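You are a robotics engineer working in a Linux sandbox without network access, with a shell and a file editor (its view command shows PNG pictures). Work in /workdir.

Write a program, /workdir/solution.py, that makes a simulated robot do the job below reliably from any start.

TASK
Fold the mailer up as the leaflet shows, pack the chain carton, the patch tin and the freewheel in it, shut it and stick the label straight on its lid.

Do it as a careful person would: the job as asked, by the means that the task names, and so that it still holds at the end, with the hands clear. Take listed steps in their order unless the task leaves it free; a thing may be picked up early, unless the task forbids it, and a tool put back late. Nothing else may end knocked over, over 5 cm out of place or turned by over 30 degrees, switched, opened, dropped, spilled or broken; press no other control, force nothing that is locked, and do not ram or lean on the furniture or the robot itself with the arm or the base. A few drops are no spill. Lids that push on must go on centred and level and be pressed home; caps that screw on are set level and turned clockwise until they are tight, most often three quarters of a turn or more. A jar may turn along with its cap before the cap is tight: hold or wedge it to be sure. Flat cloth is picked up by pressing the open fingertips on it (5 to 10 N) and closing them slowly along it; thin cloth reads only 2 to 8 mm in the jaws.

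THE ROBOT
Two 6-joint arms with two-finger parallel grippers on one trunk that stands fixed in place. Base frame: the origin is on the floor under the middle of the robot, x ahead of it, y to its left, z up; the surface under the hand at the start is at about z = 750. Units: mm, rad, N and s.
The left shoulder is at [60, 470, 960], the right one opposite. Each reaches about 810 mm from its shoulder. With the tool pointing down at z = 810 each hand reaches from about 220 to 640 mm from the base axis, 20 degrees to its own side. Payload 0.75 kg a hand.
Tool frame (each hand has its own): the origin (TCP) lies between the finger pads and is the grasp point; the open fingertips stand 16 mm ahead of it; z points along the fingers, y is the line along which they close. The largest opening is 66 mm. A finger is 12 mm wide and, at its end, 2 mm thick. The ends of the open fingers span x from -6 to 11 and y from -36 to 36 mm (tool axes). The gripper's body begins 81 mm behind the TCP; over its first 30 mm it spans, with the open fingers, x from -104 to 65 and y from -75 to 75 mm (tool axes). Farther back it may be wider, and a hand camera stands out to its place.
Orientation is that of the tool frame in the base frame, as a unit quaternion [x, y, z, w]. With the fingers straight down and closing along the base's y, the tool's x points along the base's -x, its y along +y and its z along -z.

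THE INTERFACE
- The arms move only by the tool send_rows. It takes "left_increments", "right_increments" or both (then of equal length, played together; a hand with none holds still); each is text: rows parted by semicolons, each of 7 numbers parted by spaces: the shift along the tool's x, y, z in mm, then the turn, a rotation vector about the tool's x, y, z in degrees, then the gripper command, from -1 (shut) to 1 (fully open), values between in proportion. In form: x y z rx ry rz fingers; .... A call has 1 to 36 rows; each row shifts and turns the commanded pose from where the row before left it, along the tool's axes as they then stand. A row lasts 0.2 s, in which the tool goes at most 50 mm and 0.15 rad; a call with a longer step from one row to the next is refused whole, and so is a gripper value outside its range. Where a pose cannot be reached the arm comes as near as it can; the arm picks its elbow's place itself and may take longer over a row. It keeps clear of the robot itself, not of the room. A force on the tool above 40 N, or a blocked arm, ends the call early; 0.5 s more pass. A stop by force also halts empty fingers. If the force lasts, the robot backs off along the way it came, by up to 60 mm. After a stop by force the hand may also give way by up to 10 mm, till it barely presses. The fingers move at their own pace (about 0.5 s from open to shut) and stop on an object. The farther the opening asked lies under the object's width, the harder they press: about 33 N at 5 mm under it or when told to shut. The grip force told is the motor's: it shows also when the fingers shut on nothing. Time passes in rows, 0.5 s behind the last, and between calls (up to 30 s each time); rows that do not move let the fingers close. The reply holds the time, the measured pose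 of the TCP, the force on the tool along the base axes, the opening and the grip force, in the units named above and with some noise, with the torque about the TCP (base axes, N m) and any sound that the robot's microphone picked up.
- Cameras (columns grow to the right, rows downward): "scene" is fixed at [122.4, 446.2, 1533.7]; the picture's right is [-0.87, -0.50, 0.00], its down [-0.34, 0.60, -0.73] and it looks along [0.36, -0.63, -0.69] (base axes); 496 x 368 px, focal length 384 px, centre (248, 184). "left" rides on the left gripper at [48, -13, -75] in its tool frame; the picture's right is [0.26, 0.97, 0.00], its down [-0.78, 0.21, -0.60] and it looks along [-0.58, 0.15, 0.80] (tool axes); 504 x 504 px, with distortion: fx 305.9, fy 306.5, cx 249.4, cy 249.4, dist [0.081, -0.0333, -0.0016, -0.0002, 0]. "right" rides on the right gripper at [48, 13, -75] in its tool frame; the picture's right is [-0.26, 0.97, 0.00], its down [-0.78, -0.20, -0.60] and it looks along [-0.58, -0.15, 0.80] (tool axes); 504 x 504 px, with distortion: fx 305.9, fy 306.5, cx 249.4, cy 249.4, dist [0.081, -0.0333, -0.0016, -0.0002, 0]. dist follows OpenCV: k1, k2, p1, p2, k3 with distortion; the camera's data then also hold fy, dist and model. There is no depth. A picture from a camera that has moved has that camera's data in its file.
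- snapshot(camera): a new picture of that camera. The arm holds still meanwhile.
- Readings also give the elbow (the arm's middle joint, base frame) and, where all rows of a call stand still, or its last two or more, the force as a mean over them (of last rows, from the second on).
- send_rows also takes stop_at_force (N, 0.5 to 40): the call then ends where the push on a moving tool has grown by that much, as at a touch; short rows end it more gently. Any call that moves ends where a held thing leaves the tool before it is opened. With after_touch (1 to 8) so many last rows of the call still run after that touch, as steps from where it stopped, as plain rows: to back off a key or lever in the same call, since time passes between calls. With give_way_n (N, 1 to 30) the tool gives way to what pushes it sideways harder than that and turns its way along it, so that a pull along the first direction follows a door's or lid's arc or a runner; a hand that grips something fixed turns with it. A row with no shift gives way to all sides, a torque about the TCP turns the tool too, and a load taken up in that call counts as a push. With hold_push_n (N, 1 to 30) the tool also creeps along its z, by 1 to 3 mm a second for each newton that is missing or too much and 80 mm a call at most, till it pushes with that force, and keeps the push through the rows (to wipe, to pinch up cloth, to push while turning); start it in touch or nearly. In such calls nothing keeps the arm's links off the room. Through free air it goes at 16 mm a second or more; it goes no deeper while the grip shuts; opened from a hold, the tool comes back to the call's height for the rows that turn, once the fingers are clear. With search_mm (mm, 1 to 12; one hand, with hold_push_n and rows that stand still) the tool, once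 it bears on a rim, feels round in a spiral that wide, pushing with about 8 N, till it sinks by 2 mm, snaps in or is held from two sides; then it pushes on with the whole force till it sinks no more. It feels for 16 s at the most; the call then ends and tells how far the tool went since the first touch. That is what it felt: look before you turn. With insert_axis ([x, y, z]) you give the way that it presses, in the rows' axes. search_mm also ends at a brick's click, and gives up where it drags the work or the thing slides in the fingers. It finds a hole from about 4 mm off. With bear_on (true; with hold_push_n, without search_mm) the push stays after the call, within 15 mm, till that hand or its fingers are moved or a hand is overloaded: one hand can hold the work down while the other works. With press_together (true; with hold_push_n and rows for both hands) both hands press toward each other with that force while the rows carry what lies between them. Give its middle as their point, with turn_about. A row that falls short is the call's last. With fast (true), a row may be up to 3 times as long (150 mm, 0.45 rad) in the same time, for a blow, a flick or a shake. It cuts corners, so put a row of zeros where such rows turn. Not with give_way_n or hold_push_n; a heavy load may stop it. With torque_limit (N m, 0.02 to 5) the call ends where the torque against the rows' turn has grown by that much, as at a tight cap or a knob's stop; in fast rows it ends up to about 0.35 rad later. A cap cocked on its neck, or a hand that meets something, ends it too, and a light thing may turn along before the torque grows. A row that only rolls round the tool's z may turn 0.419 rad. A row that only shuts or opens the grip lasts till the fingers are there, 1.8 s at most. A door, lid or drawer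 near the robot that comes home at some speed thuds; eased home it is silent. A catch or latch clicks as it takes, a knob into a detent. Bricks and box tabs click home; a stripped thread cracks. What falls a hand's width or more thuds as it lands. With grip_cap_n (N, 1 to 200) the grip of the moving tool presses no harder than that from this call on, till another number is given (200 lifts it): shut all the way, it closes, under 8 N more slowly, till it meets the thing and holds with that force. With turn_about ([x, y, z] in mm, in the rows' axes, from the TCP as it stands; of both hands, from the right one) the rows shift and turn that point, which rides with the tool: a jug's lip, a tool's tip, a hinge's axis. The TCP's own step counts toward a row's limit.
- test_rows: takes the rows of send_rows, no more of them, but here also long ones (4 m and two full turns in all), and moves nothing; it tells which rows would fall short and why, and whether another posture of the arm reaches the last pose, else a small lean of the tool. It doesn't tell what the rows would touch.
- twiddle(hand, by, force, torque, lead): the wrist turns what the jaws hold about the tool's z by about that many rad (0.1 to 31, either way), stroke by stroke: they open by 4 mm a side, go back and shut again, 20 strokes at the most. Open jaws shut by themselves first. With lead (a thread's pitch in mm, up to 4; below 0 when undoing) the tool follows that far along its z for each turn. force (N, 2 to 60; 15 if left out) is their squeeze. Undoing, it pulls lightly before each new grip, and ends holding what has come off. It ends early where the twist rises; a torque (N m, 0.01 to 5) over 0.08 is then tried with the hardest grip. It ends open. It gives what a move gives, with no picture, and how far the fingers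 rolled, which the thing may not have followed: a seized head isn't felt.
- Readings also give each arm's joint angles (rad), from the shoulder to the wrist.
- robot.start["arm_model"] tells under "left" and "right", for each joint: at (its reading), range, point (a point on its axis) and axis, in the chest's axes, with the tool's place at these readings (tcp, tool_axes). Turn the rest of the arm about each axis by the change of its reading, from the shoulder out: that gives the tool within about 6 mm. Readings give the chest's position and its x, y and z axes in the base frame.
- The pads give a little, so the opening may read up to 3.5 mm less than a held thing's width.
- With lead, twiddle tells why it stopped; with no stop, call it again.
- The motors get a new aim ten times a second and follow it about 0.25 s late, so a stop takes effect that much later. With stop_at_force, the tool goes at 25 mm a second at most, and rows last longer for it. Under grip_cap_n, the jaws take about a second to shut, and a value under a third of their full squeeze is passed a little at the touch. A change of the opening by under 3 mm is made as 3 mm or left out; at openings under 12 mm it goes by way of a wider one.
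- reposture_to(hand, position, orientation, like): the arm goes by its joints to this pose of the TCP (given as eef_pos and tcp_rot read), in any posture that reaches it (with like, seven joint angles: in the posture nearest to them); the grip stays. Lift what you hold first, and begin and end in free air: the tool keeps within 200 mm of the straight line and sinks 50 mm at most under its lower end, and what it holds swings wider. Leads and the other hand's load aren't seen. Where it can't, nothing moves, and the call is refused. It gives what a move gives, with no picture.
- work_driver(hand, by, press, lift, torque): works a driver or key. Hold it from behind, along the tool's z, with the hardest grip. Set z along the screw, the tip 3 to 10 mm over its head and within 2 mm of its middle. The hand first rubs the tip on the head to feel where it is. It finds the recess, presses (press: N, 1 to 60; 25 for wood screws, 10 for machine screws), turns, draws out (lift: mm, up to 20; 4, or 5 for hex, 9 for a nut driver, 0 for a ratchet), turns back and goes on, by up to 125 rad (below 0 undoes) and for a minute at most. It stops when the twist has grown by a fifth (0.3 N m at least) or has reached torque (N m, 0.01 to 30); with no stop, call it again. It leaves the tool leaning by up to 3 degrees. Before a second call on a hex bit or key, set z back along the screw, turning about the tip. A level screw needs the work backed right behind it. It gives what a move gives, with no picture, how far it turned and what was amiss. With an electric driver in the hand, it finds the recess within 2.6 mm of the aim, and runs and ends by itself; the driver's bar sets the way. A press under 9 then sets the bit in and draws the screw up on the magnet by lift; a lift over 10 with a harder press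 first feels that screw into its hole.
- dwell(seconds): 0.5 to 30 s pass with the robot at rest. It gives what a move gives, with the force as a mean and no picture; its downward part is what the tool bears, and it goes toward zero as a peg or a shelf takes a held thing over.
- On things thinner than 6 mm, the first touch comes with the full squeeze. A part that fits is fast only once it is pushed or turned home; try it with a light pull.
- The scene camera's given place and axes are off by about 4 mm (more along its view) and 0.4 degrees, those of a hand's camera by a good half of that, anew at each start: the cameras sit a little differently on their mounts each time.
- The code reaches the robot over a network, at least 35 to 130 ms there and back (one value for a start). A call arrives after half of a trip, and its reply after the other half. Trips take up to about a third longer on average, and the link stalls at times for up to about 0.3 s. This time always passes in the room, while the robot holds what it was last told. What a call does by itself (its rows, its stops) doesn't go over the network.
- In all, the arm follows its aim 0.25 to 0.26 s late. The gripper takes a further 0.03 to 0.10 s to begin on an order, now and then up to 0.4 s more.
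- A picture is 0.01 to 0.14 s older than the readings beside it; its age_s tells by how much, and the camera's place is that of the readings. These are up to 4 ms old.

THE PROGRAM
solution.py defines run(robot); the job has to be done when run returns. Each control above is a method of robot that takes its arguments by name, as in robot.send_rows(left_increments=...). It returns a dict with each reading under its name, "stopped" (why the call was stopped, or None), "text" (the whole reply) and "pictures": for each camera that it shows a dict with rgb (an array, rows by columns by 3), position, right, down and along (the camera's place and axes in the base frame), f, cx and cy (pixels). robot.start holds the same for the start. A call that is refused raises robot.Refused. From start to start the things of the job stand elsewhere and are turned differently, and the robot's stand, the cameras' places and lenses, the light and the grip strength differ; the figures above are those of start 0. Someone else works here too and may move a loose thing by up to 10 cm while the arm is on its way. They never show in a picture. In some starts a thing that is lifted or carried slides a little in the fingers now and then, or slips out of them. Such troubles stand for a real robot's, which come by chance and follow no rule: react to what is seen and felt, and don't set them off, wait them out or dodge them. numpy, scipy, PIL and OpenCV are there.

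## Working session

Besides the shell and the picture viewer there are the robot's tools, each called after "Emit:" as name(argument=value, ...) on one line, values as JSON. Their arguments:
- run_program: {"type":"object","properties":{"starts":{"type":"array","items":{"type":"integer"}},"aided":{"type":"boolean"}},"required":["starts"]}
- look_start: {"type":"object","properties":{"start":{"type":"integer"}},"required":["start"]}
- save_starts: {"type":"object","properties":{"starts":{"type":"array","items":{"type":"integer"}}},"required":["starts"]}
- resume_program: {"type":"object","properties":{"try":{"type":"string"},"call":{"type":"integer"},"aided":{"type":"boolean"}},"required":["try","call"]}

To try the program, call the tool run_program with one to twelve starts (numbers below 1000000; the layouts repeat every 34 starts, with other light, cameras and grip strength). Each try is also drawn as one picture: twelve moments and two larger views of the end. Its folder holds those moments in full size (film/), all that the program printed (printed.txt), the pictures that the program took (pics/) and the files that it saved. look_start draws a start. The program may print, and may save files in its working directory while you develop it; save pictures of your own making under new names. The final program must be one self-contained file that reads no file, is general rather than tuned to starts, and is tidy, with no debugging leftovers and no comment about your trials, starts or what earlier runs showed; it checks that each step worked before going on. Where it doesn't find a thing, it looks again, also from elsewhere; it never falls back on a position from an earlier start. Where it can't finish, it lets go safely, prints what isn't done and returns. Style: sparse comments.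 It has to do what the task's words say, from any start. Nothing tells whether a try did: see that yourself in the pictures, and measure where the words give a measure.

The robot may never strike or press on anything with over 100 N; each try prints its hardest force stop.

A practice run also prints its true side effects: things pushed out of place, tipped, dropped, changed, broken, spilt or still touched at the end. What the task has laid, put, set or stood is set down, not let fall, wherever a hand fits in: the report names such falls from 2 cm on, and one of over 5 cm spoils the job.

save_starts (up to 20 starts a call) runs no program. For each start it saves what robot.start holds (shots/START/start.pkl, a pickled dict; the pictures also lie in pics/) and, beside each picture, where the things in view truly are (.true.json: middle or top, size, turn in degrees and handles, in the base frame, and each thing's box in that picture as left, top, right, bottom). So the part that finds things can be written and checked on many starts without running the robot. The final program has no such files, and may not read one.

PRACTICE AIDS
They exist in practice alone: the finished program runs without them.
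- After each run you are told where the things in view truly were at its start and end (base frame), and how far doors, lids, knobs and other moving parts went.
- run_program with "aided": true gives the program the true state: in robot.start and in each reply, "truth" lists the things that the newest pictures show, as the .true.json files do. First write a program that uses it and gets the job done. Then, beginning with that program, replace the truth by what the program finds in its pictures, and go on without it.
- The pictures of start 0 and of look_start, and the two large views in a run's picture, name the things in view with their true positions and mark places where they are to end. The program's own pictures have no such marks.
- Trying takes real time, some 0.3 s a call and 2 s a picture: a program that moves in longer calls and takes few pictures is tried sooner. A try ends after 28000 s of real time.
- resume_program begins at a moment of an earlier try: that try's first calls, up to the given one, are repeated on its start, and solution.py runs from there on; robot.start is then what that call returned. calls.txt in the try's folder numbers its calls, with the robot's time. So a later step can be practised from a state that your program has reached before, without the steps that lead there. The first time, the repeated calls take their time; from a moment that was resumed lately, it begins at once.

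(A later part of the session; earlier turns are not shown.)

View /workdir/tmp/scenes0.png

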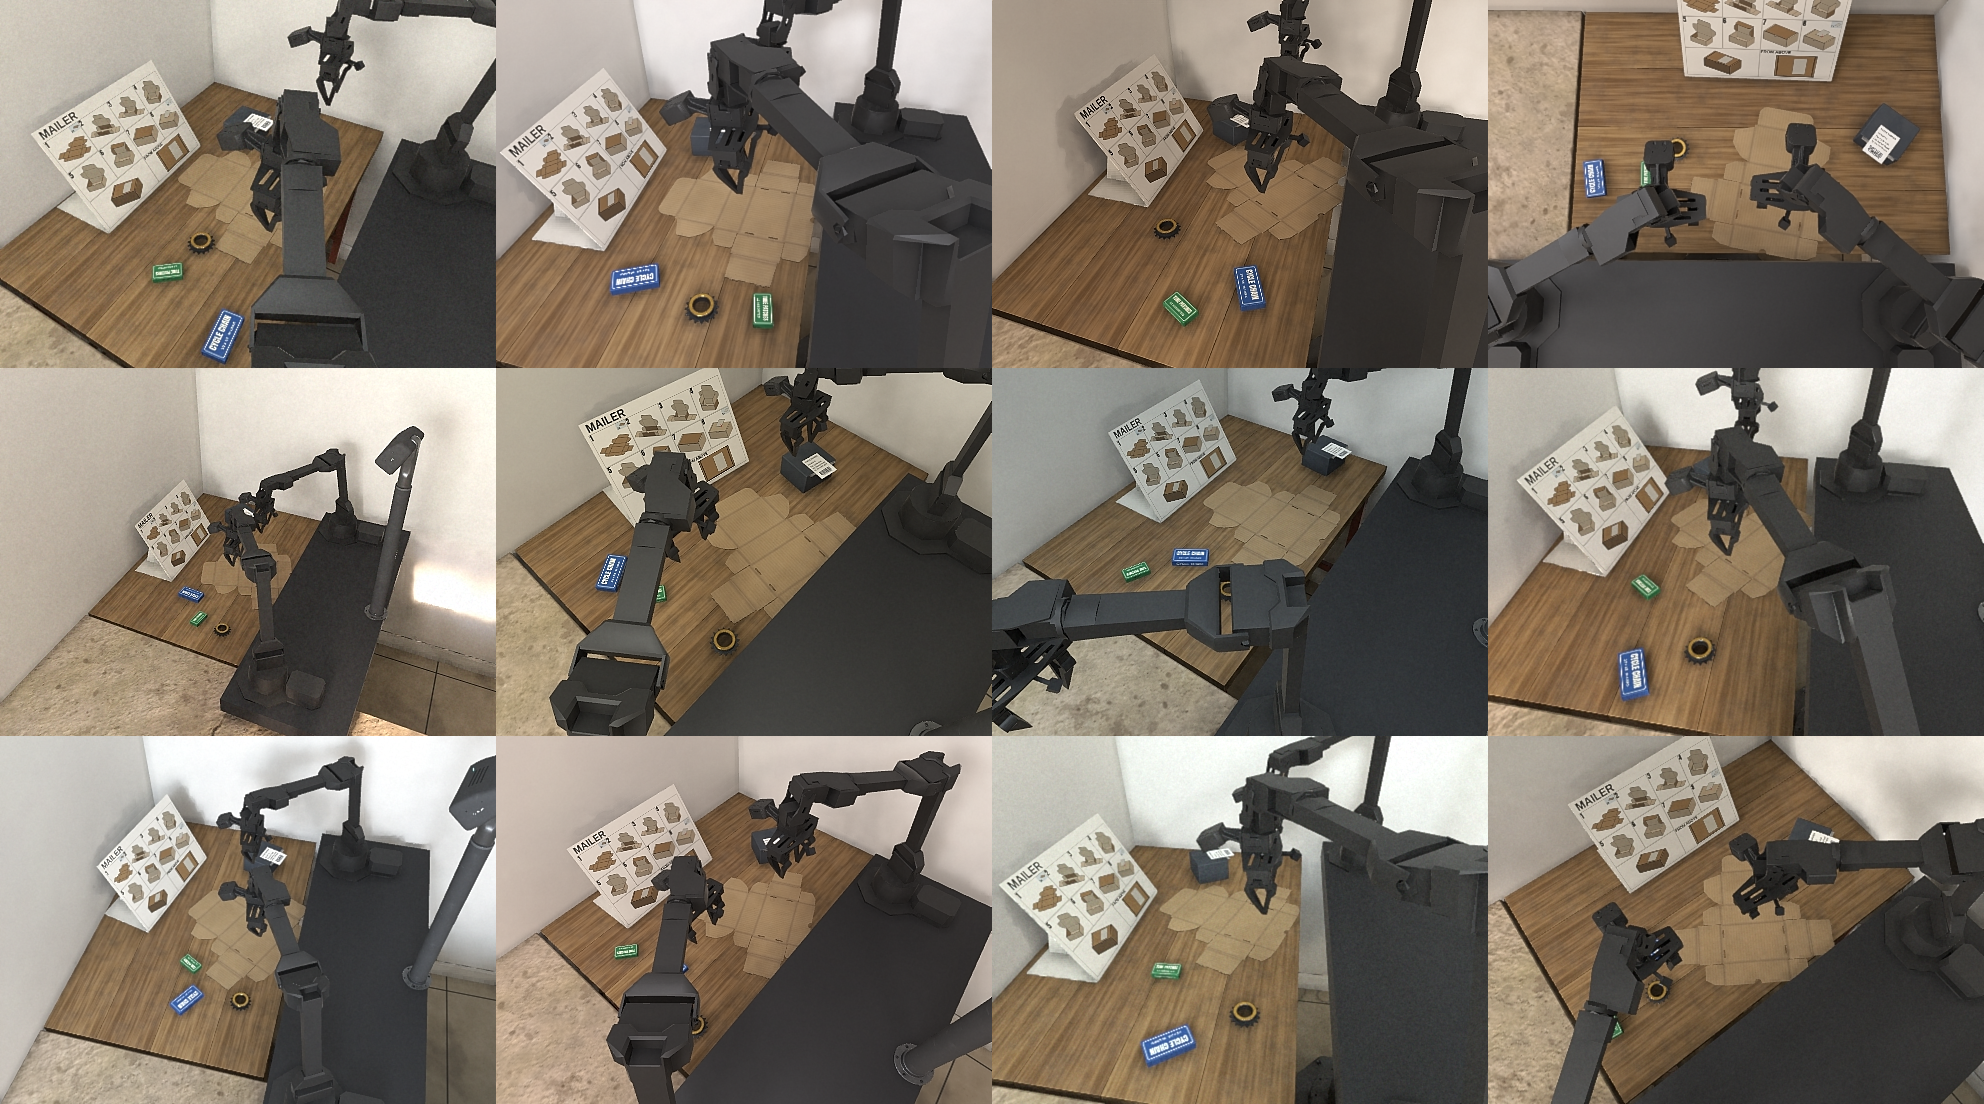

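View /workdir/tmp/leaf.png

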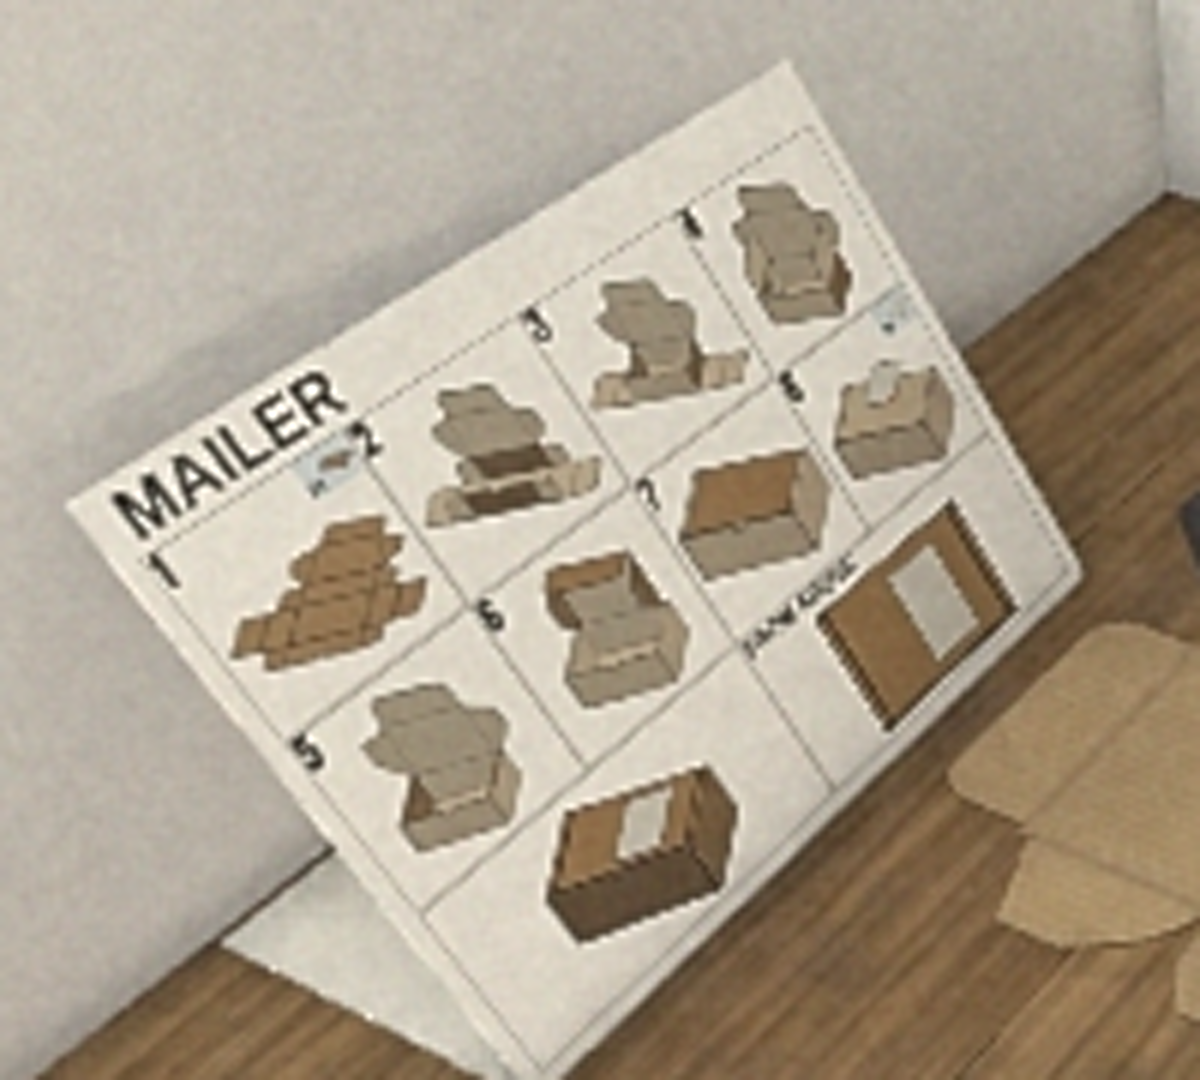

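```bash
cd /workdir; python3 -c "
import json, numpy as np, pickle
names={}
for s in range(34):
    T={}
    for c in ['scene','left','right']:
        for t in json.load(open(f'shots/{s}/pics/000_{c}.true.json'))['things']: T[t['name']]=t
    m=T['mailer']; a=np.radians(m['yaw']); 
    ax=None
    for n,t in T.items():
        if 'front wall' in n or 'back wall' in n:
            ax=np.array(t['axis'])*(1 if 'front' in n else -1)
    R=np.array([[np.cos(a),np.sin(a),0],[-np.sin(a),np.cos(a),0],[0,0,1]])
    for n,t in T.items():
        if 'pivot' in t:
            f=lambda p: R@(np.array(p)-m['centre'])
            names.setdefault(n,[]).append(np.r_[f(t['centre']),f(t['pivot']),R@t['axis'],f(t['handles'][0]) if 'handles' in t else [0,0,0],t['shut_open']])
        elif n not in names and n not in ['mailer','chain carton','patch tin','freewheel','label']: print(s,t); names[n]=None
    d=pickle.load(open(f'shots/{s}/start.pkl','rb'))
    print(s,d['left_eef_pos'],d['right_eef_pos'],d['chest position'],d['arm_model']['left']['point'][1],d['arm_model']['right']['point'][1], d['pictures']['scene']['position'], d['pictures']['scene']['f'],d['pictures']['left']['f'],d['pictures']['left']['rgb'].shape,d['pictures']['scene']['rgb'].shape)
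np.set_printoptions(suppress=True,precision=1,linewidth=200)
for n,v in names.items():
    if v: print(n,len(v),np.mean(v,0), np.std(v,0).max())
"
```

```text
0 {'name': 'mailer inside', 'top': [436.0, -256.0, 753.0], 'size': [142.0, 86.0], 'yaw': -90.0}
0 [287.3, 41.0, 1057.8] [345.8, -351.9, 1067.1] [0.1, 0.1, 959.9] [60.0, 470.0, 0.0] [60.0, -470.0, 0.0] [ 122.4  446.2 1533.7] 383.9 305.9 (504, 504, 3) (368, 496, 3)
1 [334.1, 118.2, 1047.2] [324.1, -143.0, 1047.7] [-0.1, 0.1, 959.9] [60.0, 470.0, 0.0] [60.0, -470.0, 0.0] [ 217.9  579.6 1427.1] 363.6 305.9 (504, 504, 3) (368, 496, 3)
2 [329.5, 130.9, 1018.9] [352.2, -225.6, 1073.2] [-0.1, -0.0, 959.9] [60.0, 470.0, 0.0] [60.0, -470.0, 0.0] [ 212.9  648.2 1436.2] 369.6 305.9 (504, 504, 3) (368, 496, 3)
3 [281.6, 70.6, 1071.8] [316.2, -160.2, 1077.2] [-0.1, -0.1, 960.1] [60.0, 470.0, 0.0] [60.0, -470.0, 0.0] [ 231.5  -58.3 1834.4] 393.6 305.9 (504, 504, 3) (368, 496, 3)
4 [333.8, 118.9, 1022.4] [325.3, -138.7, 1014.3] [-0.0, 0.0, 959.9] [60.0, 470.0, 0.0] [60.0, -470.0, 0.0] [-313.2 1488.4 2248.8] 505.5 305.9 (504, 504, 3) (368, 496, 3)
5 {'name': 'label feeder', 'centre': [426.0, -469.0, 787.0], 'size': [120.0, 118.0, 75.0], 'yaw': -100.0, 'tilt': 0, 'foot_top_z': [750.0, 825.0], 'box': [6, 105, 200, 250]}
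5 [348.1, 67.2, 1026.6] [383.3, -339.5, 988.7] [0.0, -0.0, 960.1] [60.0, 470.0, 0.0] [60.0, -470.0, 0.0] [  -3.8  308.  1631.1] 385.9 305.9 (504, 504, 3) (368, 496, 3)
6 [358.6, 677.8, 1036.0] [370.2, -194.4, 1026.9] [0.0, -0.1, 960.0] [60.0, 470.0, 0.0] [60.0, -470.0, 0.0] [ -40.6  765.4 1636.2] 436.2 305.9 (504, 504, 3) (368, 496, 3)
7 [353.9, 17.1, 987.8] [364.3, -259.3, 1060.5] [-0.1, -0.0, 960.1] [60.0, 470.0, 0.0] [60.0, -470.0, 0.0] [ 250.8  558.2 1469.9] 381.5 305.9 (504, 504, 3) (368, 496, 3)
8 [278.2, 82.4, 1064.5] [363.8, -206.2, 1051.1] [-0.1, 0.1, 959.9] [60.0, 470.0, 0.0] [60.0, -470.0, 0.0] [ 106.4  945.8 2173.2] 505.5 305.9 (504, 504, 3) (368, 496, 3)
9 [340.0, 98.8, 996.8] [260.5, -128.2, 1087.7] [0.1, 0.1, 960.2] [60.0, 470.0, 0.0] [60.0, -470.0, 0.0] [ -10.5  379.6 1634.4] 325.0 305.9 (504, 504, 3) (368, 496, 3)
10 [334.7, 115.6, 1029.9] [340.2, -242.8, 991.2] [-0.1, 0.0, 960.0] [60.0, 470.0, 0.0] [60.0, -470.0, 0.0] [ 291.5  683.2 1393.9] 355.1 305.9 (504, 504, 3) (368, 496, 3)
11 [324.7, 141.2, 1059.7] [325.9, -138.6, 1012.8] [0.0, -0.1, 959.7] [60.0, 470.0, 0.0] [60.0, -470.0, 0.0] [ 106.1  117.8 1764.1] 370.3 305.9 (504, 504, 3) (368, 496, 3)
12 [354.0, 3.1, 958.2] [420.5, -305.5, 993.7] [-0.1, 0.1, 960.0] [60.0, 470.0, 0.0] [60.0, -470.0, 0.0] [-157.8  682.7 2307.1] 505.5 305.9 (504, 504, 3) (368, 496, 3)
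13 [344.1, 84.2, 1039.1] [305.7, -179.6, 1084.5] [0.1, -0.0, 960.1] [60.0, 470.0, 0.0] [60.0, -470.0, 0.0] [-201.6  386.1 1945. ] 505.5 305.9 (504, 504, 3) (368, 496, 3)
14 [343.8, 694.7, 979.8] [312.6, -165.9, 1079.7] [0.0, 0.0, 959.9] [60.0, 470.0, 0.0] [60.0, -470.0, 0.0] [-305.2 1510.7 1801. ] 505.5 305.9 (504, 504, 3) (368, 496, 3)
15 [280.0, 77.0, 1056.5] [364.4, -204.9, 1013.7] [-0.2, 0.0, 960.1] [60.0, 470.0, 0.0] [60.0, -470.0, 0.0] [ 129.3  998.8 1568. ] 505.5 305.9 (504, 504, 3) (368, 496, 3)
16 [329.9, 129.8, 990.9] [316.1, -159.6, 1049.3] [-0.1, 0.1, 960.0] [60.0, 470.0, 0.0] [60.0, -470.0, 0.0] [ 192.8  574.6 1428.7] 369.3 305.9 (504, 504, 3) (368, 496, 3)
17 [364.4, 204.9, 1052.0] [328.8, -131.2, 1047.6] [0.0, 0.1, 960.0] [60.0, 470.0, 0.0] [60.0, -470.0, 0.0] [ -47.9    6.8 2099.9] 505.5 305.9 (504, 504, 3) (368, 496, 3)
18 [277.1, 86.1, 1065.2] [398.1, -280.4, 1017.5] [-0.1, -0.2, 960.1] [60.0, 470.0, 0.0] [60.0, -470.0, 0.0] [-205.5  479.2 1429.6] 380.7 305.9 (504, 504, 3) (368, 496, 3)
19 [340.2, 96.7, 989.9] [320.3, -152.2, 1021.9] [0.0, 0.1, 960.1] [60.0, 470.0, 0.0] [60.0, -470.0, 0.0] [-363.6 1656.1 2012.1] 505.5 305.9 (504, 504, 3) (368, 496, 3)
20 [351.9, 35.8, 958.0] [427.8, -331.6, 1000.0] [-0.1, 0.0, 960.1] [60.0, 470.0, 0.0] [60.0, -470.0, 0.0] [-129.1  523.8 1905.5] 505.5 305.9 (504, 504, 3) (368, 496, 3)
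21 [288.3, 34.5, 1051.0] [332.7, -254.1, 1076.5] [-0.1, -0.1, 959.7] [60.0, 470.0, 0.0] [60.0, -470.0, 0.0] [ -72.1  250.4 1635.1] 376.7 305.9 (504, 504, 3) (368, 496, 3)
22 [347.4, 69.3, 1018.5] [371.9, -192.1, 1015.4] [0.0, -0.1, 960.1] [60.0, 470.0, 0.0] [60.0, -470.0, 0.0] [ 143.1  629.2 1375. ] 459.4 305.9 (504, 504, 3) (368, 496, 3)
23 [336.1, 111.5, 999.1] [366.7, -200.9, 985.7] [-0.1, 0.0, 959.9] [60.0, 470.0, 0.0] [60.0, -470.0, 0.0] [ 185.   578.3 1533.7] 338.1 305.9 (504, 504, 3) (368, 496, 3)
24 [336.2, 112.5, 987.8] [324.1, -143.4, 1044.7] [0.1, -0.2, 960.2] [60.0, 470.0, 0.0] [60.0, -470.0, 0.0] [-220.8  448.2 1927.2] 490.5 305.9 (504, 504, 3) (368, 496, 3)
25 [282.7, 62.5, 1044.4] [372.6, -189.9, 1029.2] [0.1, -0.1, 959.9] [60.0, 470.0, 0.0] [60.0, -470.0, 0.0] [ 173.7  584.9 1432.1] 417.5 305.9 (504, 504, 3) (368, 496, 3)
26 [327.0, 136.8, 1045.6] [309.9, -172.0, 1070.0] [0.1, -0.1, 960.1] [60.0, 470.0, 0.0] [60.0, -470.0, 0.0] [ -16.7 -435.8 1651.8] 405.6 305.9 (504, 504, 3) (368, 496, 3)
27 [348.6, 60.7, 1007.3] [355.1, -220.9, 983.6] [0.2, 0.1, 960.1] [60.0, 470.0, 0.0] [60.0, -470.0, 0.0] [-251.8  710.8 1767.5] 505.5 305.9 (504, 504, 3) (368, 496, 3)
28 [270.8, 105.2, 1079.0] [373.5, -188.2, 1004.5] [0.1, 0.1, 959.9] [60.0, 470.0, 0.0] [60.0, -470.0, 0.0] [-159.8  630.1 1838. ] 486.9 305.9 (504, 504, 3) (368, 496, 3)
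29 [380.2, 173.6, 995.4] [323.4, -143.8, 1003.5] [-0.1, -0.1, 960.0] [60.0, 470.0, 0.0] [60.0, -470.0, 0.0] [  49.8 1030.  1595.6] 505.5 305.9 (504, 504, 3) (368, 496, 3)
30 [316.3, 159.1, 1036.2] [331.4, -124.2, 995.0] [0.1, -0.0, 960.0] [60.0, 470.0, 0.0] [60.0, -470.0, 0.0] [ 133.   696.4 1391.6] 378.8 305.9 (504, 504, 3) (368, 496, 3)
31 [346.3, 74.4, 1029.6] [352.6, -225.4, 1049.1] [0.1, 0.2, 960.2] [60.0, 470.0, 0.0] [60.0, -470.0, 0.0] [-265.  -558.8 1351.2] 424.7 305.9 (504, 504, 3) (368, 496, 3)
32 [283.8, 61.4, 1072.4] [362.5, -322.7, 994.2] [-0.2, -0.2, 959.8] [60.0, 470.0, 0.0] [60.0, -470.0, 0.0] [ 330.8  610.7 1424.4] 503.6 305.9 (504, 504, 3) (368, 496, 3)
33 [330.1, 129.1, 1024.2] [311.8, -167.7, 1060.6] [0.1, -0.0, 959.9] [60.0, 470.0, 0.0] [60.0, -470.0, 0.0] [ -54.6  268.3 1681.8] 311.7 305.9 (504, 504, 3) (368, 496, 3)
mailer right front ear 19 [115.  -86.9   0.   89.9 -88.9   0.    0.   -1.    0.  134.5 -82.9   0.   90.    0. ] 0.669314129459497
mailer right outer wall 33 [125.   -0.2   0.   93.4  -0.2   0.    0.   -1.    0.    0.    0.    0.   90.    0. ] 0.7084519335003501
mailer front wall 23 [ -0.1 -87.9   0.    0.1 -56.7   0.   -1.   -0.    0.    0.    0.    0.   90.    0. ] 0.618684917144293
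mailer right wall top 29 [159.9  -0.2   0.  156.3  -0.1   0.    0.   -1.    0.    0.    0.    0.   90.    0. ] 0.8810172315204479
mailer right inner wall 16 [194.2   0.1   0.  163.1   0.    0.    0.   -1.    0.  217.3   0.2   0.   90.    0. ] 1.09068743172454
mailer left inner wall 27 [-194.1    0.2    0.  -163.2    0.1    0.     0.     1.     0.  -217.3    0.2    0.    90.     0. ] 1.0297545073651964
mailer left front ear 21 [-115.   -86.7    0.   -89.9  -88.8    0.    -0.     1.     0.  -134.4  -82.9    0.    90.     0. ] 0.699418099733272
mailer right back ear 33 [115.   86.4   0.   90.1  88.6   0.    0.   -1.    0.  134.5  82.4   0.   90.    0. ] 0.7137752186834312
mailer left wall top 22 [-159.9    0.3    0.  -156.4    0.1    0.     0.     1.     0.     0.     0.     0.    90.     0. ] 0.7687994868180774
mailer back wall 30 [ 0.  88.1  0.  -0.  56.4  0.   1.   0.   0.   0.   0.   0.  90.   0. ] 0.4710690861832254
mailer left outer wall 28 [-125.1    0.     0.   -93.3    0.     0.    -0.     1.     0.     0.     0.     0.    90.     0. ] 0.6165206816242884
mailer left back ear 20 [-114.6   86.8    0.   -89.6   88.9    0.     0.     1.     0.  -134.1   83.1    0.    90.     0. ] 0.5708519790167085
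mailer lid 15 [  0.1 174.4   0.    0.1 119.4   0.    1.   -0.    0.    0.    0.    0.   90.    0. ] 0.8190195257243649
mailer right lid wing 14 [105.2 174.8   0.   82.  172.7   0.    0.   -1.    0.  127.8 186.1   0.   90.    0. ] 1.0123229683342025
mailer left lid wing 7 [-104.7  175.     0.   -81.6  173.     0.     0.     1.     0.  -127.5  186.5    0.    90.     0. ] 0.9799086080432209
mailer tuck flap 2 [  0.3 257.    0.    0.4 229.1   0.    1.    0.    0.    0.2 277.    0.   90.    0. ] 0.26846347633379086
```

View /workdir/tmp/scenes1.png

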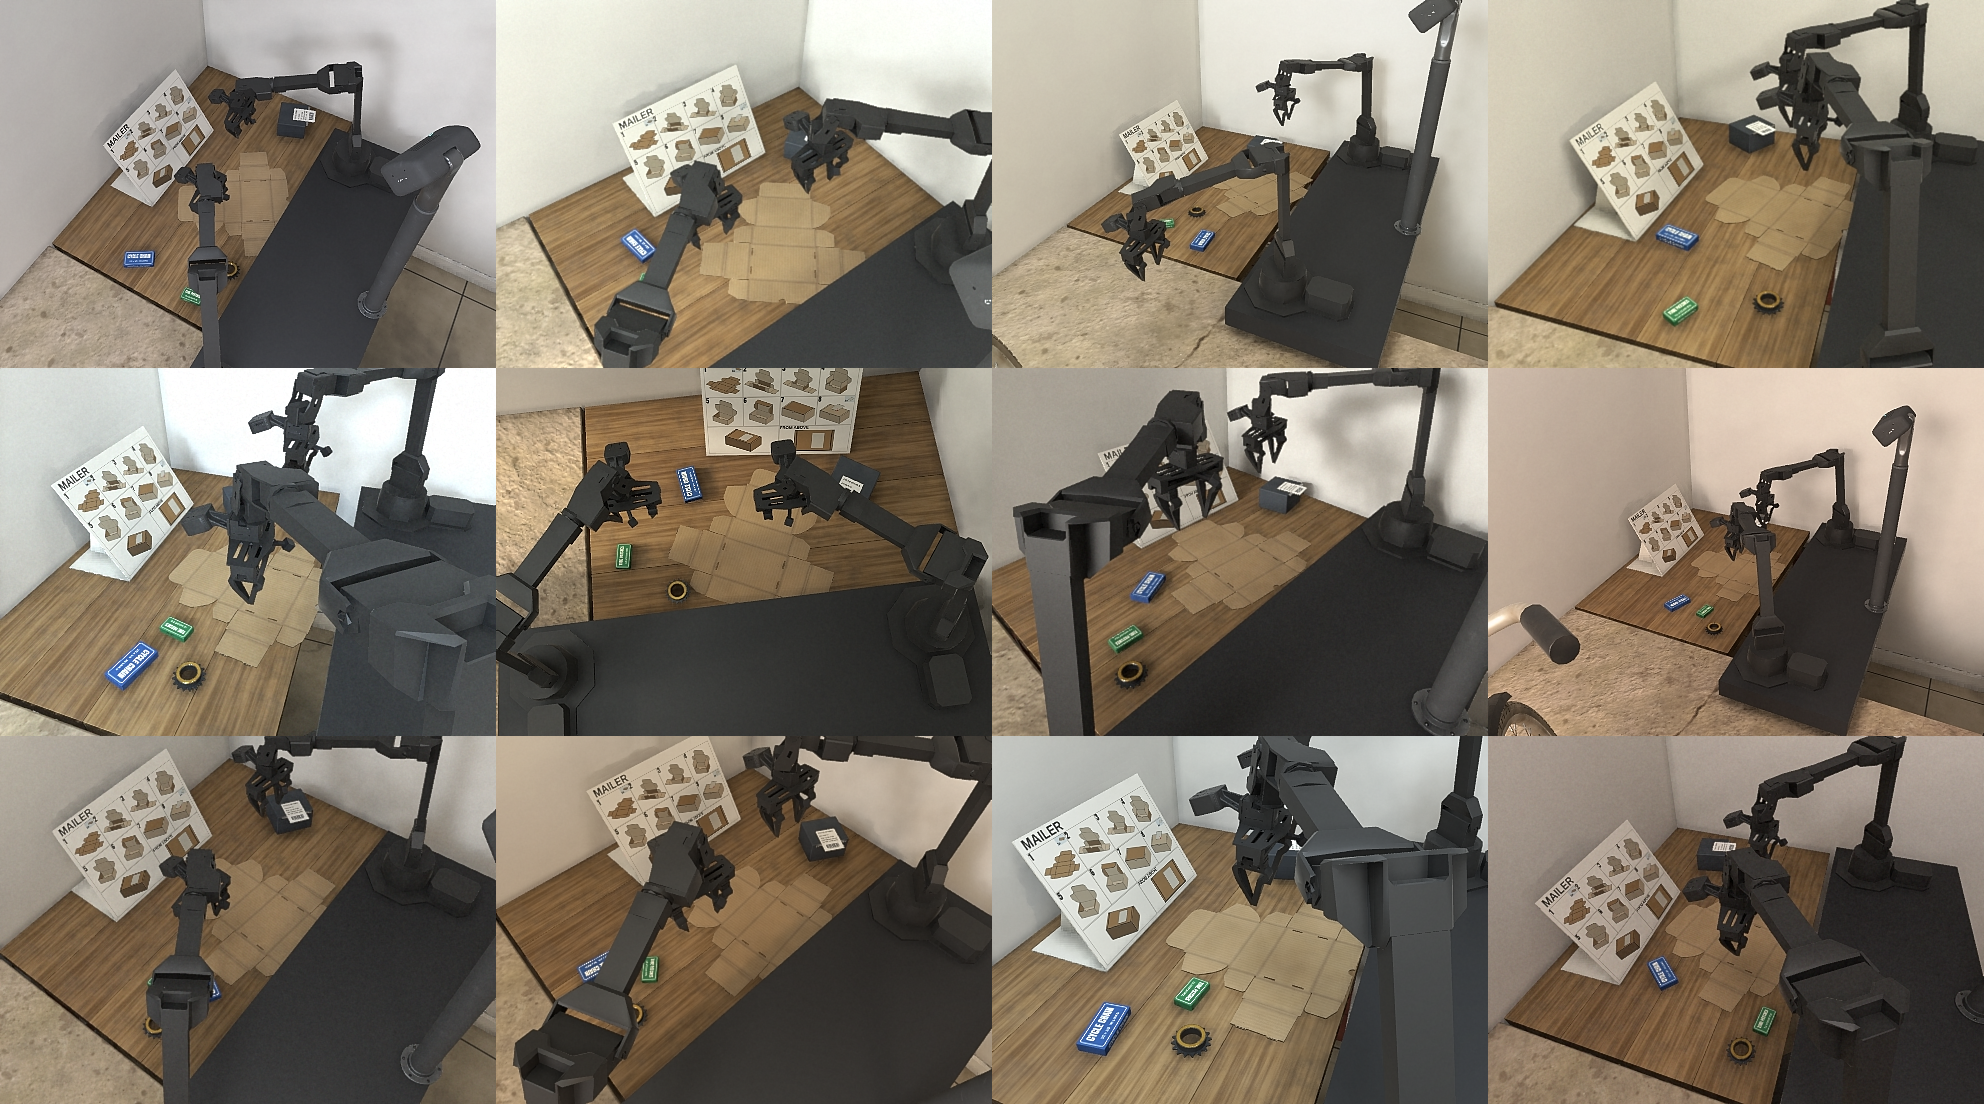

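View /workdir/tmp/scenes2.png

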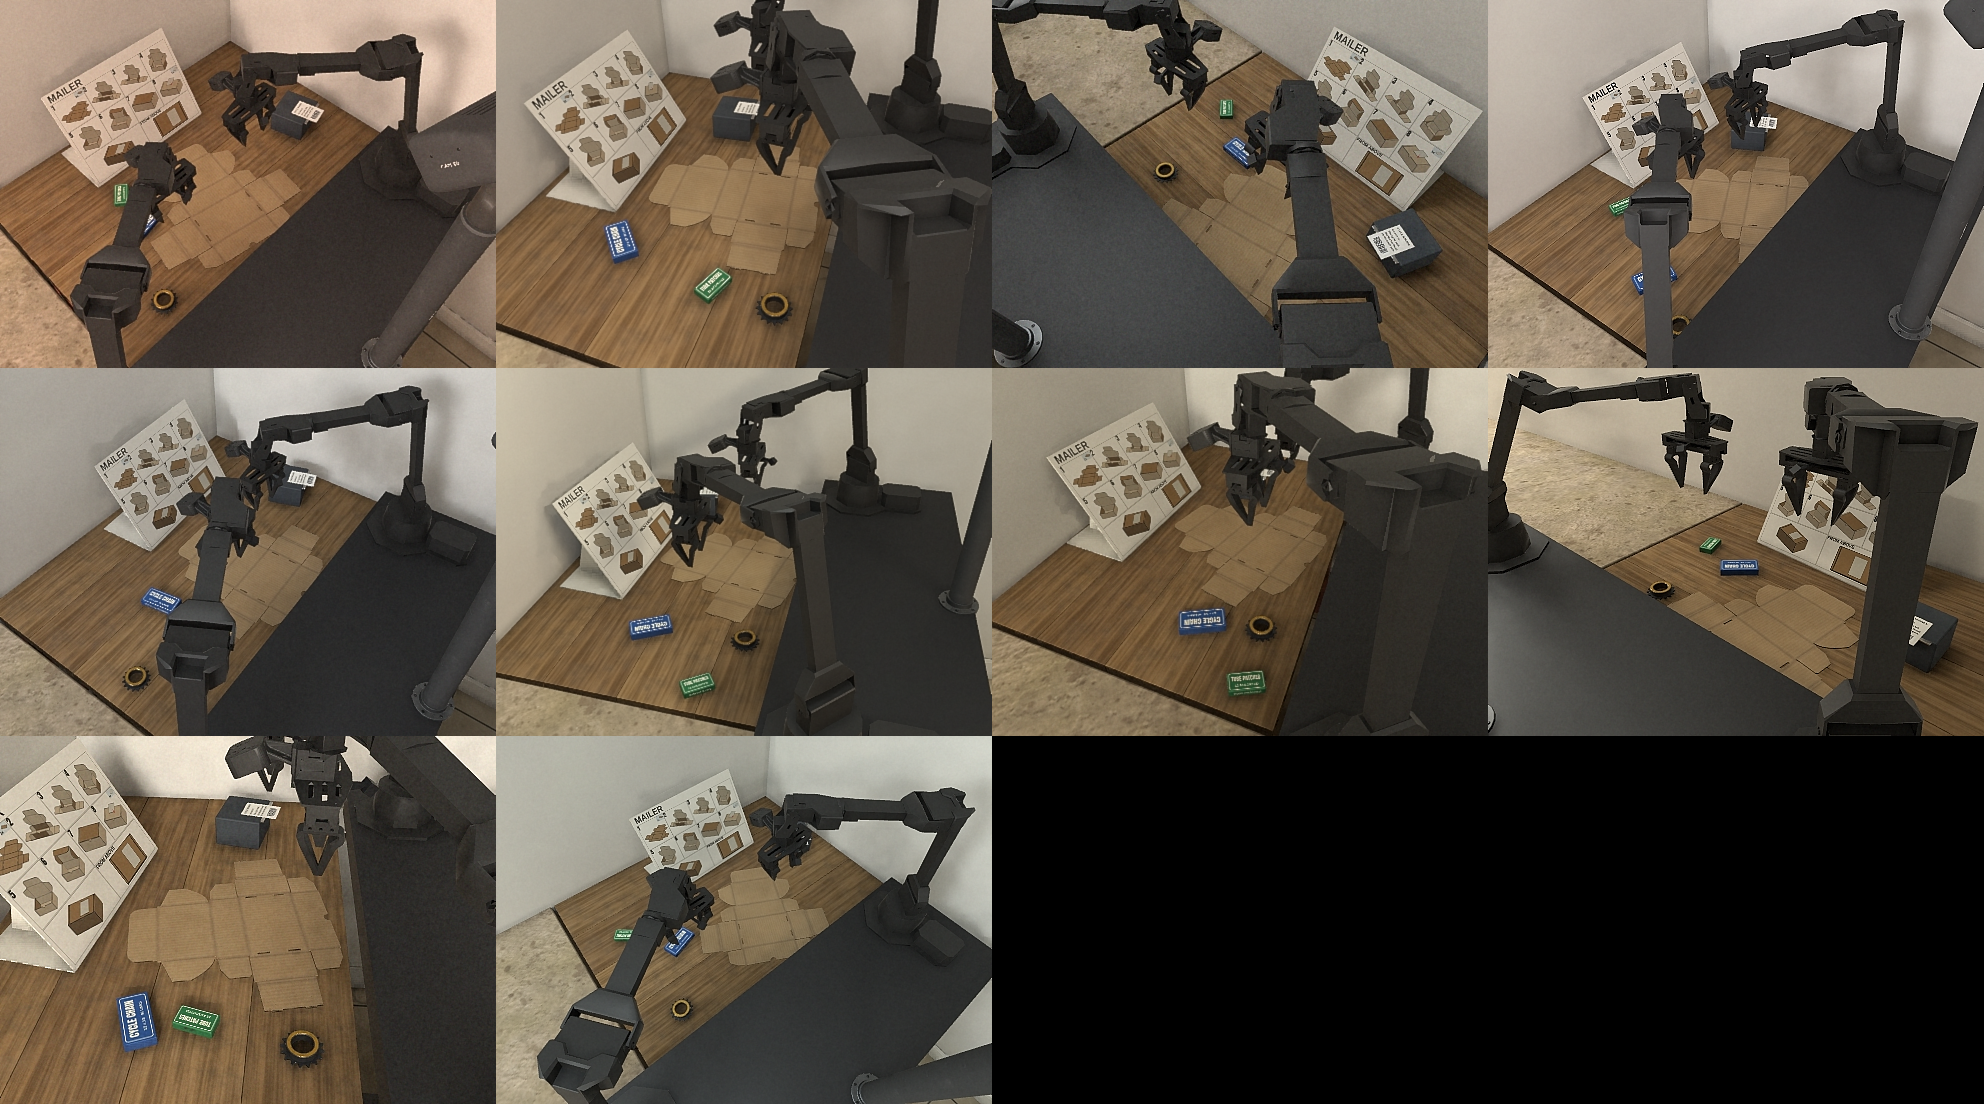

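```bash
cd /workdir; mkdir -p dev; cat > dev/lib0.py <<'EOF'
import numpy as np, cv2
from scipy.spatial.transform import Rotation as Rot
np.set_printoptions(suppress=True, precision=1, linewidth=200)
A = lambda *v: np.array(v, float)
def unit(v):
    v = np.asarray(v, float); return v / np.linalg.norm(v)
def frame(z, y):
    z = unit(z); y = unit(np.asarray(y, float) - z * np.dot(y, z))
    return np.column_stack([np.cross(y, z), y, z])
def rot(axis, deg):
    return Rot.from_rotvec(unit(axis) * np.radians(deg)).as_matrix()
DOWN = frame([0, 0, -1], [0, 1, 0])
class Bot:
    def __init__(s, robot):
        s.r = robot; s.last = robot.start
        s.cmd = {h: s.pose(h) for h in ('left', 'right')}
        s.grip = {h: s.last[h + '_gripper_width'] / 33 - 1 for h in ('left', 'right')}
        s.grip = {h: float(np.clip(g,-1,1)) for h,g in s.grip.items()}
    def pose(s, h):
        return np.array(s.last[h + '_eef_pos']), Rot.from_quat(s.last[h + '_tcp_rot']).as_matrix()
    def rows(s, h, way, n):
        p, R = s.cmd[h]; out = []; g = s.grip[h]
        for w, k in zip(way, n):
            p1 = p if w[0] is None else np.asarray(w[0], float); R1 = R if w[1] is None else w[1]
            if len(w) > 2 and w[2] is not None: g = w[2]
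            rv = Rot.from_matrix(R.T @ R1).as_rotvec() / k; d = (p1 - p) / k
            for i in range(k):
                out.append((np.r_[R.T @ d, np.degrees(rv), g], p + d, R @ Rot.from_rotvec(rv).as_matrix()))
                p, R = out[-1][1:]
        return out
    def go(s, step=40, turn=0.13, still=0, verbose=True, **kw):
        ways = {h: kw.pop(h) for h in ('left', 'right') if h in kw}
        m = len(next(iter(ways.values()))); n = [1] * m
        for h, way in ways.items():
            p, R = s.cmd[h]
            for i, w in enumerate(way):
                p1 = p if w[0] is None else np.asarray(w[0], float); R1 = R if w[1] is None else w[1]
                n[i] = max(n[i], int(np.ceil(max(np.linalg.norm(p1 - p) / step, Rot.from_matrix(R.T @ R1).magnitude() / turn))))
                p, R = p1, R1
        rows = {h: s.rows(h, way + [(None, None)] * (still > 0), n + [still] * (still > 0)) for h, way in ways.items()}
        N = len(next(iter(rows.values())))
        for i in range(0, N, 36):
            a = {h + '_increments': '; '.join(' '.join('%.3f' % x for x in r[0]) for r in rr[i:i + 36]) for h, rr in rows.items()}
            s.last = s.r.send_rows(**a, **kw)
            for h, rr in rows.items():
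                e = rr[i:i + 36][-1]; s.cmd[h] = e[1:]; s.grip[h] = e[0][6]
            if s.last['stopped']:
                print('STOPPED', s.last['stopped']); break
        if verbose:
            for h in rows:
                p, R = s.pose(h)
                print(h, 'cmd', s.cmd[h][0], 'err', p - s.cmd[h][0], 'rot', np.degrees(Rot.from_matrix(R @ s.cmd[h][1].T).as_rotvec()), 'F', s.last[h + '_force'], 'w', s.last[h + '_gripper_width'], 't', s.last['clock'])
        return s.last
CAMP = {'left': A(48, -13, -75), 'right': A(48, 13, -75)}
CAMA = {'left': unit([-.58, .15, .8]), 'right': unit([-.58, -.15, .8])}
EOF
cat > dev/e1.py <<'EOF'
def run(robot):
    b = Bot(robot)
    r = b.go(left=[([330,250,1050], DOWN)], right=[([480,-200,1000], DOWN)])
    print(r['text']); print(r.keys(), r['pictures'].keys())
    print(robot.snapshot('right')['text'])
    for p in ([560,-130,930],[560,-260,930],[590,-60,900],[590,-300,900]):
        b.go(right=[(p, rot([0,1,0],-10)@DOWN)], still=2)
        robot.snapshot('right')
    b.go(right=[([480,-300,1000], DOWN)], still=2)
    b.go(right=[([480,-470,900], DOWN)], still=2)
    robot.snapshot('right')
    b.go(right=[([380,-470,830], rot([0,1,0],-30)@DOWN)], still=2)
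    robot.snapshot('right')
    b.go(right=[([380,-470,1000], DOWN)], still=2)
    robot.snapshot('scene')
EOF
cat dev/lib0.py dev/e1.py > solution.py
```

```text
(no output)
```

Emit:
run_program(starts=[0], aided=true)

```text
start 0: the program crashed; ended at 2 s after 1 calls; force stops 0; side effects: none; picture: runs/003_start0/film.png
truly, at the start (base frame, mm): mailer middle [432.0, -256.0, 751.0], turned -90.0 degrees; chain carton middle [341.0, 152.0, 759.0], turned -83.0 degrees; mailer inside top [436.0, -256.0, 753.0], turned -90.0 degrees; patch tin middle [535.0, 88.0, 758.0], turned 38.0 degrees; freewheel middle [519.0, -24.0, 758.0], turned 11.0 degrees; label middle [598.0, -476.0, 825.0], turned -91.0 degrees; mailer right front ear middle [345.0, -371.0, 751.0], turned to -0.0 degrees (shut 90.0, open 0.0); mailer right outer wall middle [432.0, -381.0, 751.0], turned to -0.0 degrees (shut 90.0, open 0.0); mailer front wall middle [344.0, -256.0, 751.0], turned to 0.0 degrees (shut 90.0, open 0.0); mailer right wall top middle [432.0, -416.0, 751.0], turned to 0.0 degrees (shut 90.0, open 0.0); mailer right inner wall middle [432.0, -450.0, 751.0], turned to 0.0 degrees (shut 90.0, open 0.0); mailer left inner wall middle [431.0, -62.0, 751.0], turned to 0.0 degrees (shut 90.0, open 0.0); mailer left front ear middle [345.0, -141.0, 751.0], turned to -0.0 degrees (shut 90.0, open 0.0); mailer right back ear middle [518.0, -371.0, 751.0], turned to 0.0 degrees (shut 90.0, open 0.0); mailer left wall top middle [431.0, -96.0, 751.0], turned to 0.0 degrees (shut 90.0, open 0.0); mailer back wall middle [520.0, -256.0, 751.0], turned to -0.0 degrees (shut 90.0, open 0.0)
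truly, at the end (base frame, mm): mailer middle [432.0, -256.0, 751.0], turned -90.0 degrees; chain carton middle [341.0, 152.0, 759.0], turned -83.0 degrees; mailer inside top [436.0, -256.0, 753.0], turned -90.0 degrees; patch tin middle [535.0, 88.0, 758.0], turned 38.0 degrees; freewheel middle [519.0, -24.0, 758.0], turned 11.0 degrees; label middle [598.0, -476.0, 825.0], turned -91.0 degrees; mailer back wall middle [520.0, -256.0, 751.0], turned to -0.0 degrees (shut 90.0, open 0.0); mailer left back ear middle [518.0, -141.0, 751.0], turned to 0.0 degrees (shut 90.0, open 0.0); mailer left outer wall middle [432.0, -131.0, 751.0], turned to -0.0 degrees (shut 90.0, open 0.0); mailer left wall top middle [431.0, -96.0, 751.0], turned to 0.0 degrees (shut 90.0, open 0.0); mailer left lid wing middle [606.0, -151.0, 751.0], turned to 0.0 degrees (shut 90.0, open 0.0); mailer lid middle [606.0, -256.0, 751.0], turned to -0.0 degrees (shut 90.0, open 0.0); mailer left inner wall middle [431.0, -62.0, 751.0], turned to 0.0 degrees (shut 90.0, open 0.0); mailer left front ear middle [345.0, -141.0, 751.0], turned to -0.0 degrees (shut 90.0, open 0.0); mailer front wall middle [344.0, -256.0, 751.0], turned to 0.0 degrees (shut 90.0, open 0.0); mailer right back ear middle [518.0, -371.0, 751.0], turned to 0.0 degrees (shut 90.0, open 0.0)
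truly, parts that move: mailer right front ear turns from 90 (shut) to 0 (open) degrees: -0 at the start, -0 to -0 on the way, -0 at the end; mailer right outer wall turns from 90 (shut) to 0 (open) degrees: -0 at the start, -0 to -0 on the way, -0 at the end; mailer front wall turns from 90 (shut) to 0 (open) degrees: 0 at the start, 0 to 0 on the way, 0 at the end; mailer right wall top turns from 90 (shut) to 0 (open) degrees: 0 at the start, 0 to 0 on the way, 0 at the end; mailer right inner wall turns from 90 (shut) to 0 (open) degrees: 0 at the start, 0 to 0 on the way, 0 at the end; mailer left inner wall turns from 90 (shut) to 0 (open) degrees: 0 at the start, 0 to 0 on the way, 0 at the end; mailer left front ear turns from 90 (shut) to 0 (open) degrees: -0 at the start, -0 to -0 on the way, -0 at the end; mailer right back ear turns from 90 (shut) to 0 (open) degrees: 0 at the start, 0 to 0 on the way, 0 at the end
left cmd [ 330.  250. 1050.] err [ 3.9 -4.8 -2. ] rot [0.1 0.8 0.1] F [7.2, -7.1, 4.1] w 66.0 t 1.9
right cmd [ 480. -200. 1000.] err [ 1.7  0.5 -0.9] rot [-0.   0.   0.1] F [-11.6, -7.4, -4.3] w 66.0 t 1.9
clock: 1.9
left_eef_pos: [333.9, 245.2, 1048.0]
left_tcp_rot: [-0.001, 1.0, 0.001, -0.007]
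left_force: [7.2, -7.1, 4.1]
left_wrist_torque: [0.16, 0.13, 0.01]
left_gripper_width: 66.0
left_grasp_force: 0.1
left_joint angles: [0.682, -0.009, 0.0, 1.621, 0.007, 1.541, 0.682]
left_elbow: [103.9, 434.1, 1261.1]
right_eef_pos: [481.7, -199.5, 999.1]
right_tcp_rot: [-0.001, 1.0, 0.0, 0.0]
right_force: [-11.6, -7.4, -4.3]
right_wrist_torque: [0.12, -0.14, 0.02]
right_gripper_width: 66.0
right_grasp_force: 0.1
right_joint angles: [0.571, 0.522, 0.0, 1.023, 0.0, 1.599, 0.567]
right_elbow: [229.0, -361.0, 1191.1]
left joints allow a turn about the tool's z of: [3.665, -2.269]
right joints allow a turn about the tool's z of: [2.443, -3.491]
chest position: [0.1, 0.1, 959.9]
chest axes: [[1.0, 0.0, 0.0], [0.0, 1.0, 0.0], [0.0, 0.0, 1.0]]
dict_keys(['stopped', 'text', 'clock', 'left_eef_pos', 'left_tcp_rot', 'left_force', 'left_wrist_torque', 'left_gripper_width', 'left_grasp_force', 'left_joint angles', 'left_elbow', 'right_eef_pos', 'right_tcp_rot', 'right_force', 'right_wrist_torque', 'right_gripper_width', 'right_grasp_force', 'right_joint angles', 'right_elbow', "left joints allow a turn about the tool's z of", "right joints allow a turn about the tool's z of", 'chest position', 'chest axes', 'truth', 'pictures']) dict_keys([])
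Traceback (most recent call last):
  File "solution.py", line 60, in run
    print(robot.snapshot('right')['text'])
          ~~~~~~~~~~~~~~^^^^^^^^^
TypeError: Robot.__getattr__.<locals>.call() takes 0 positional arguments but 1 was given
```

```bash
cd /workdir; sed -i "s/snapshot('/snapshot(camera='/" dev/e1.py; cat dev/lib0.py dev/e1.py > solution.py
```

```text
(no output)
```

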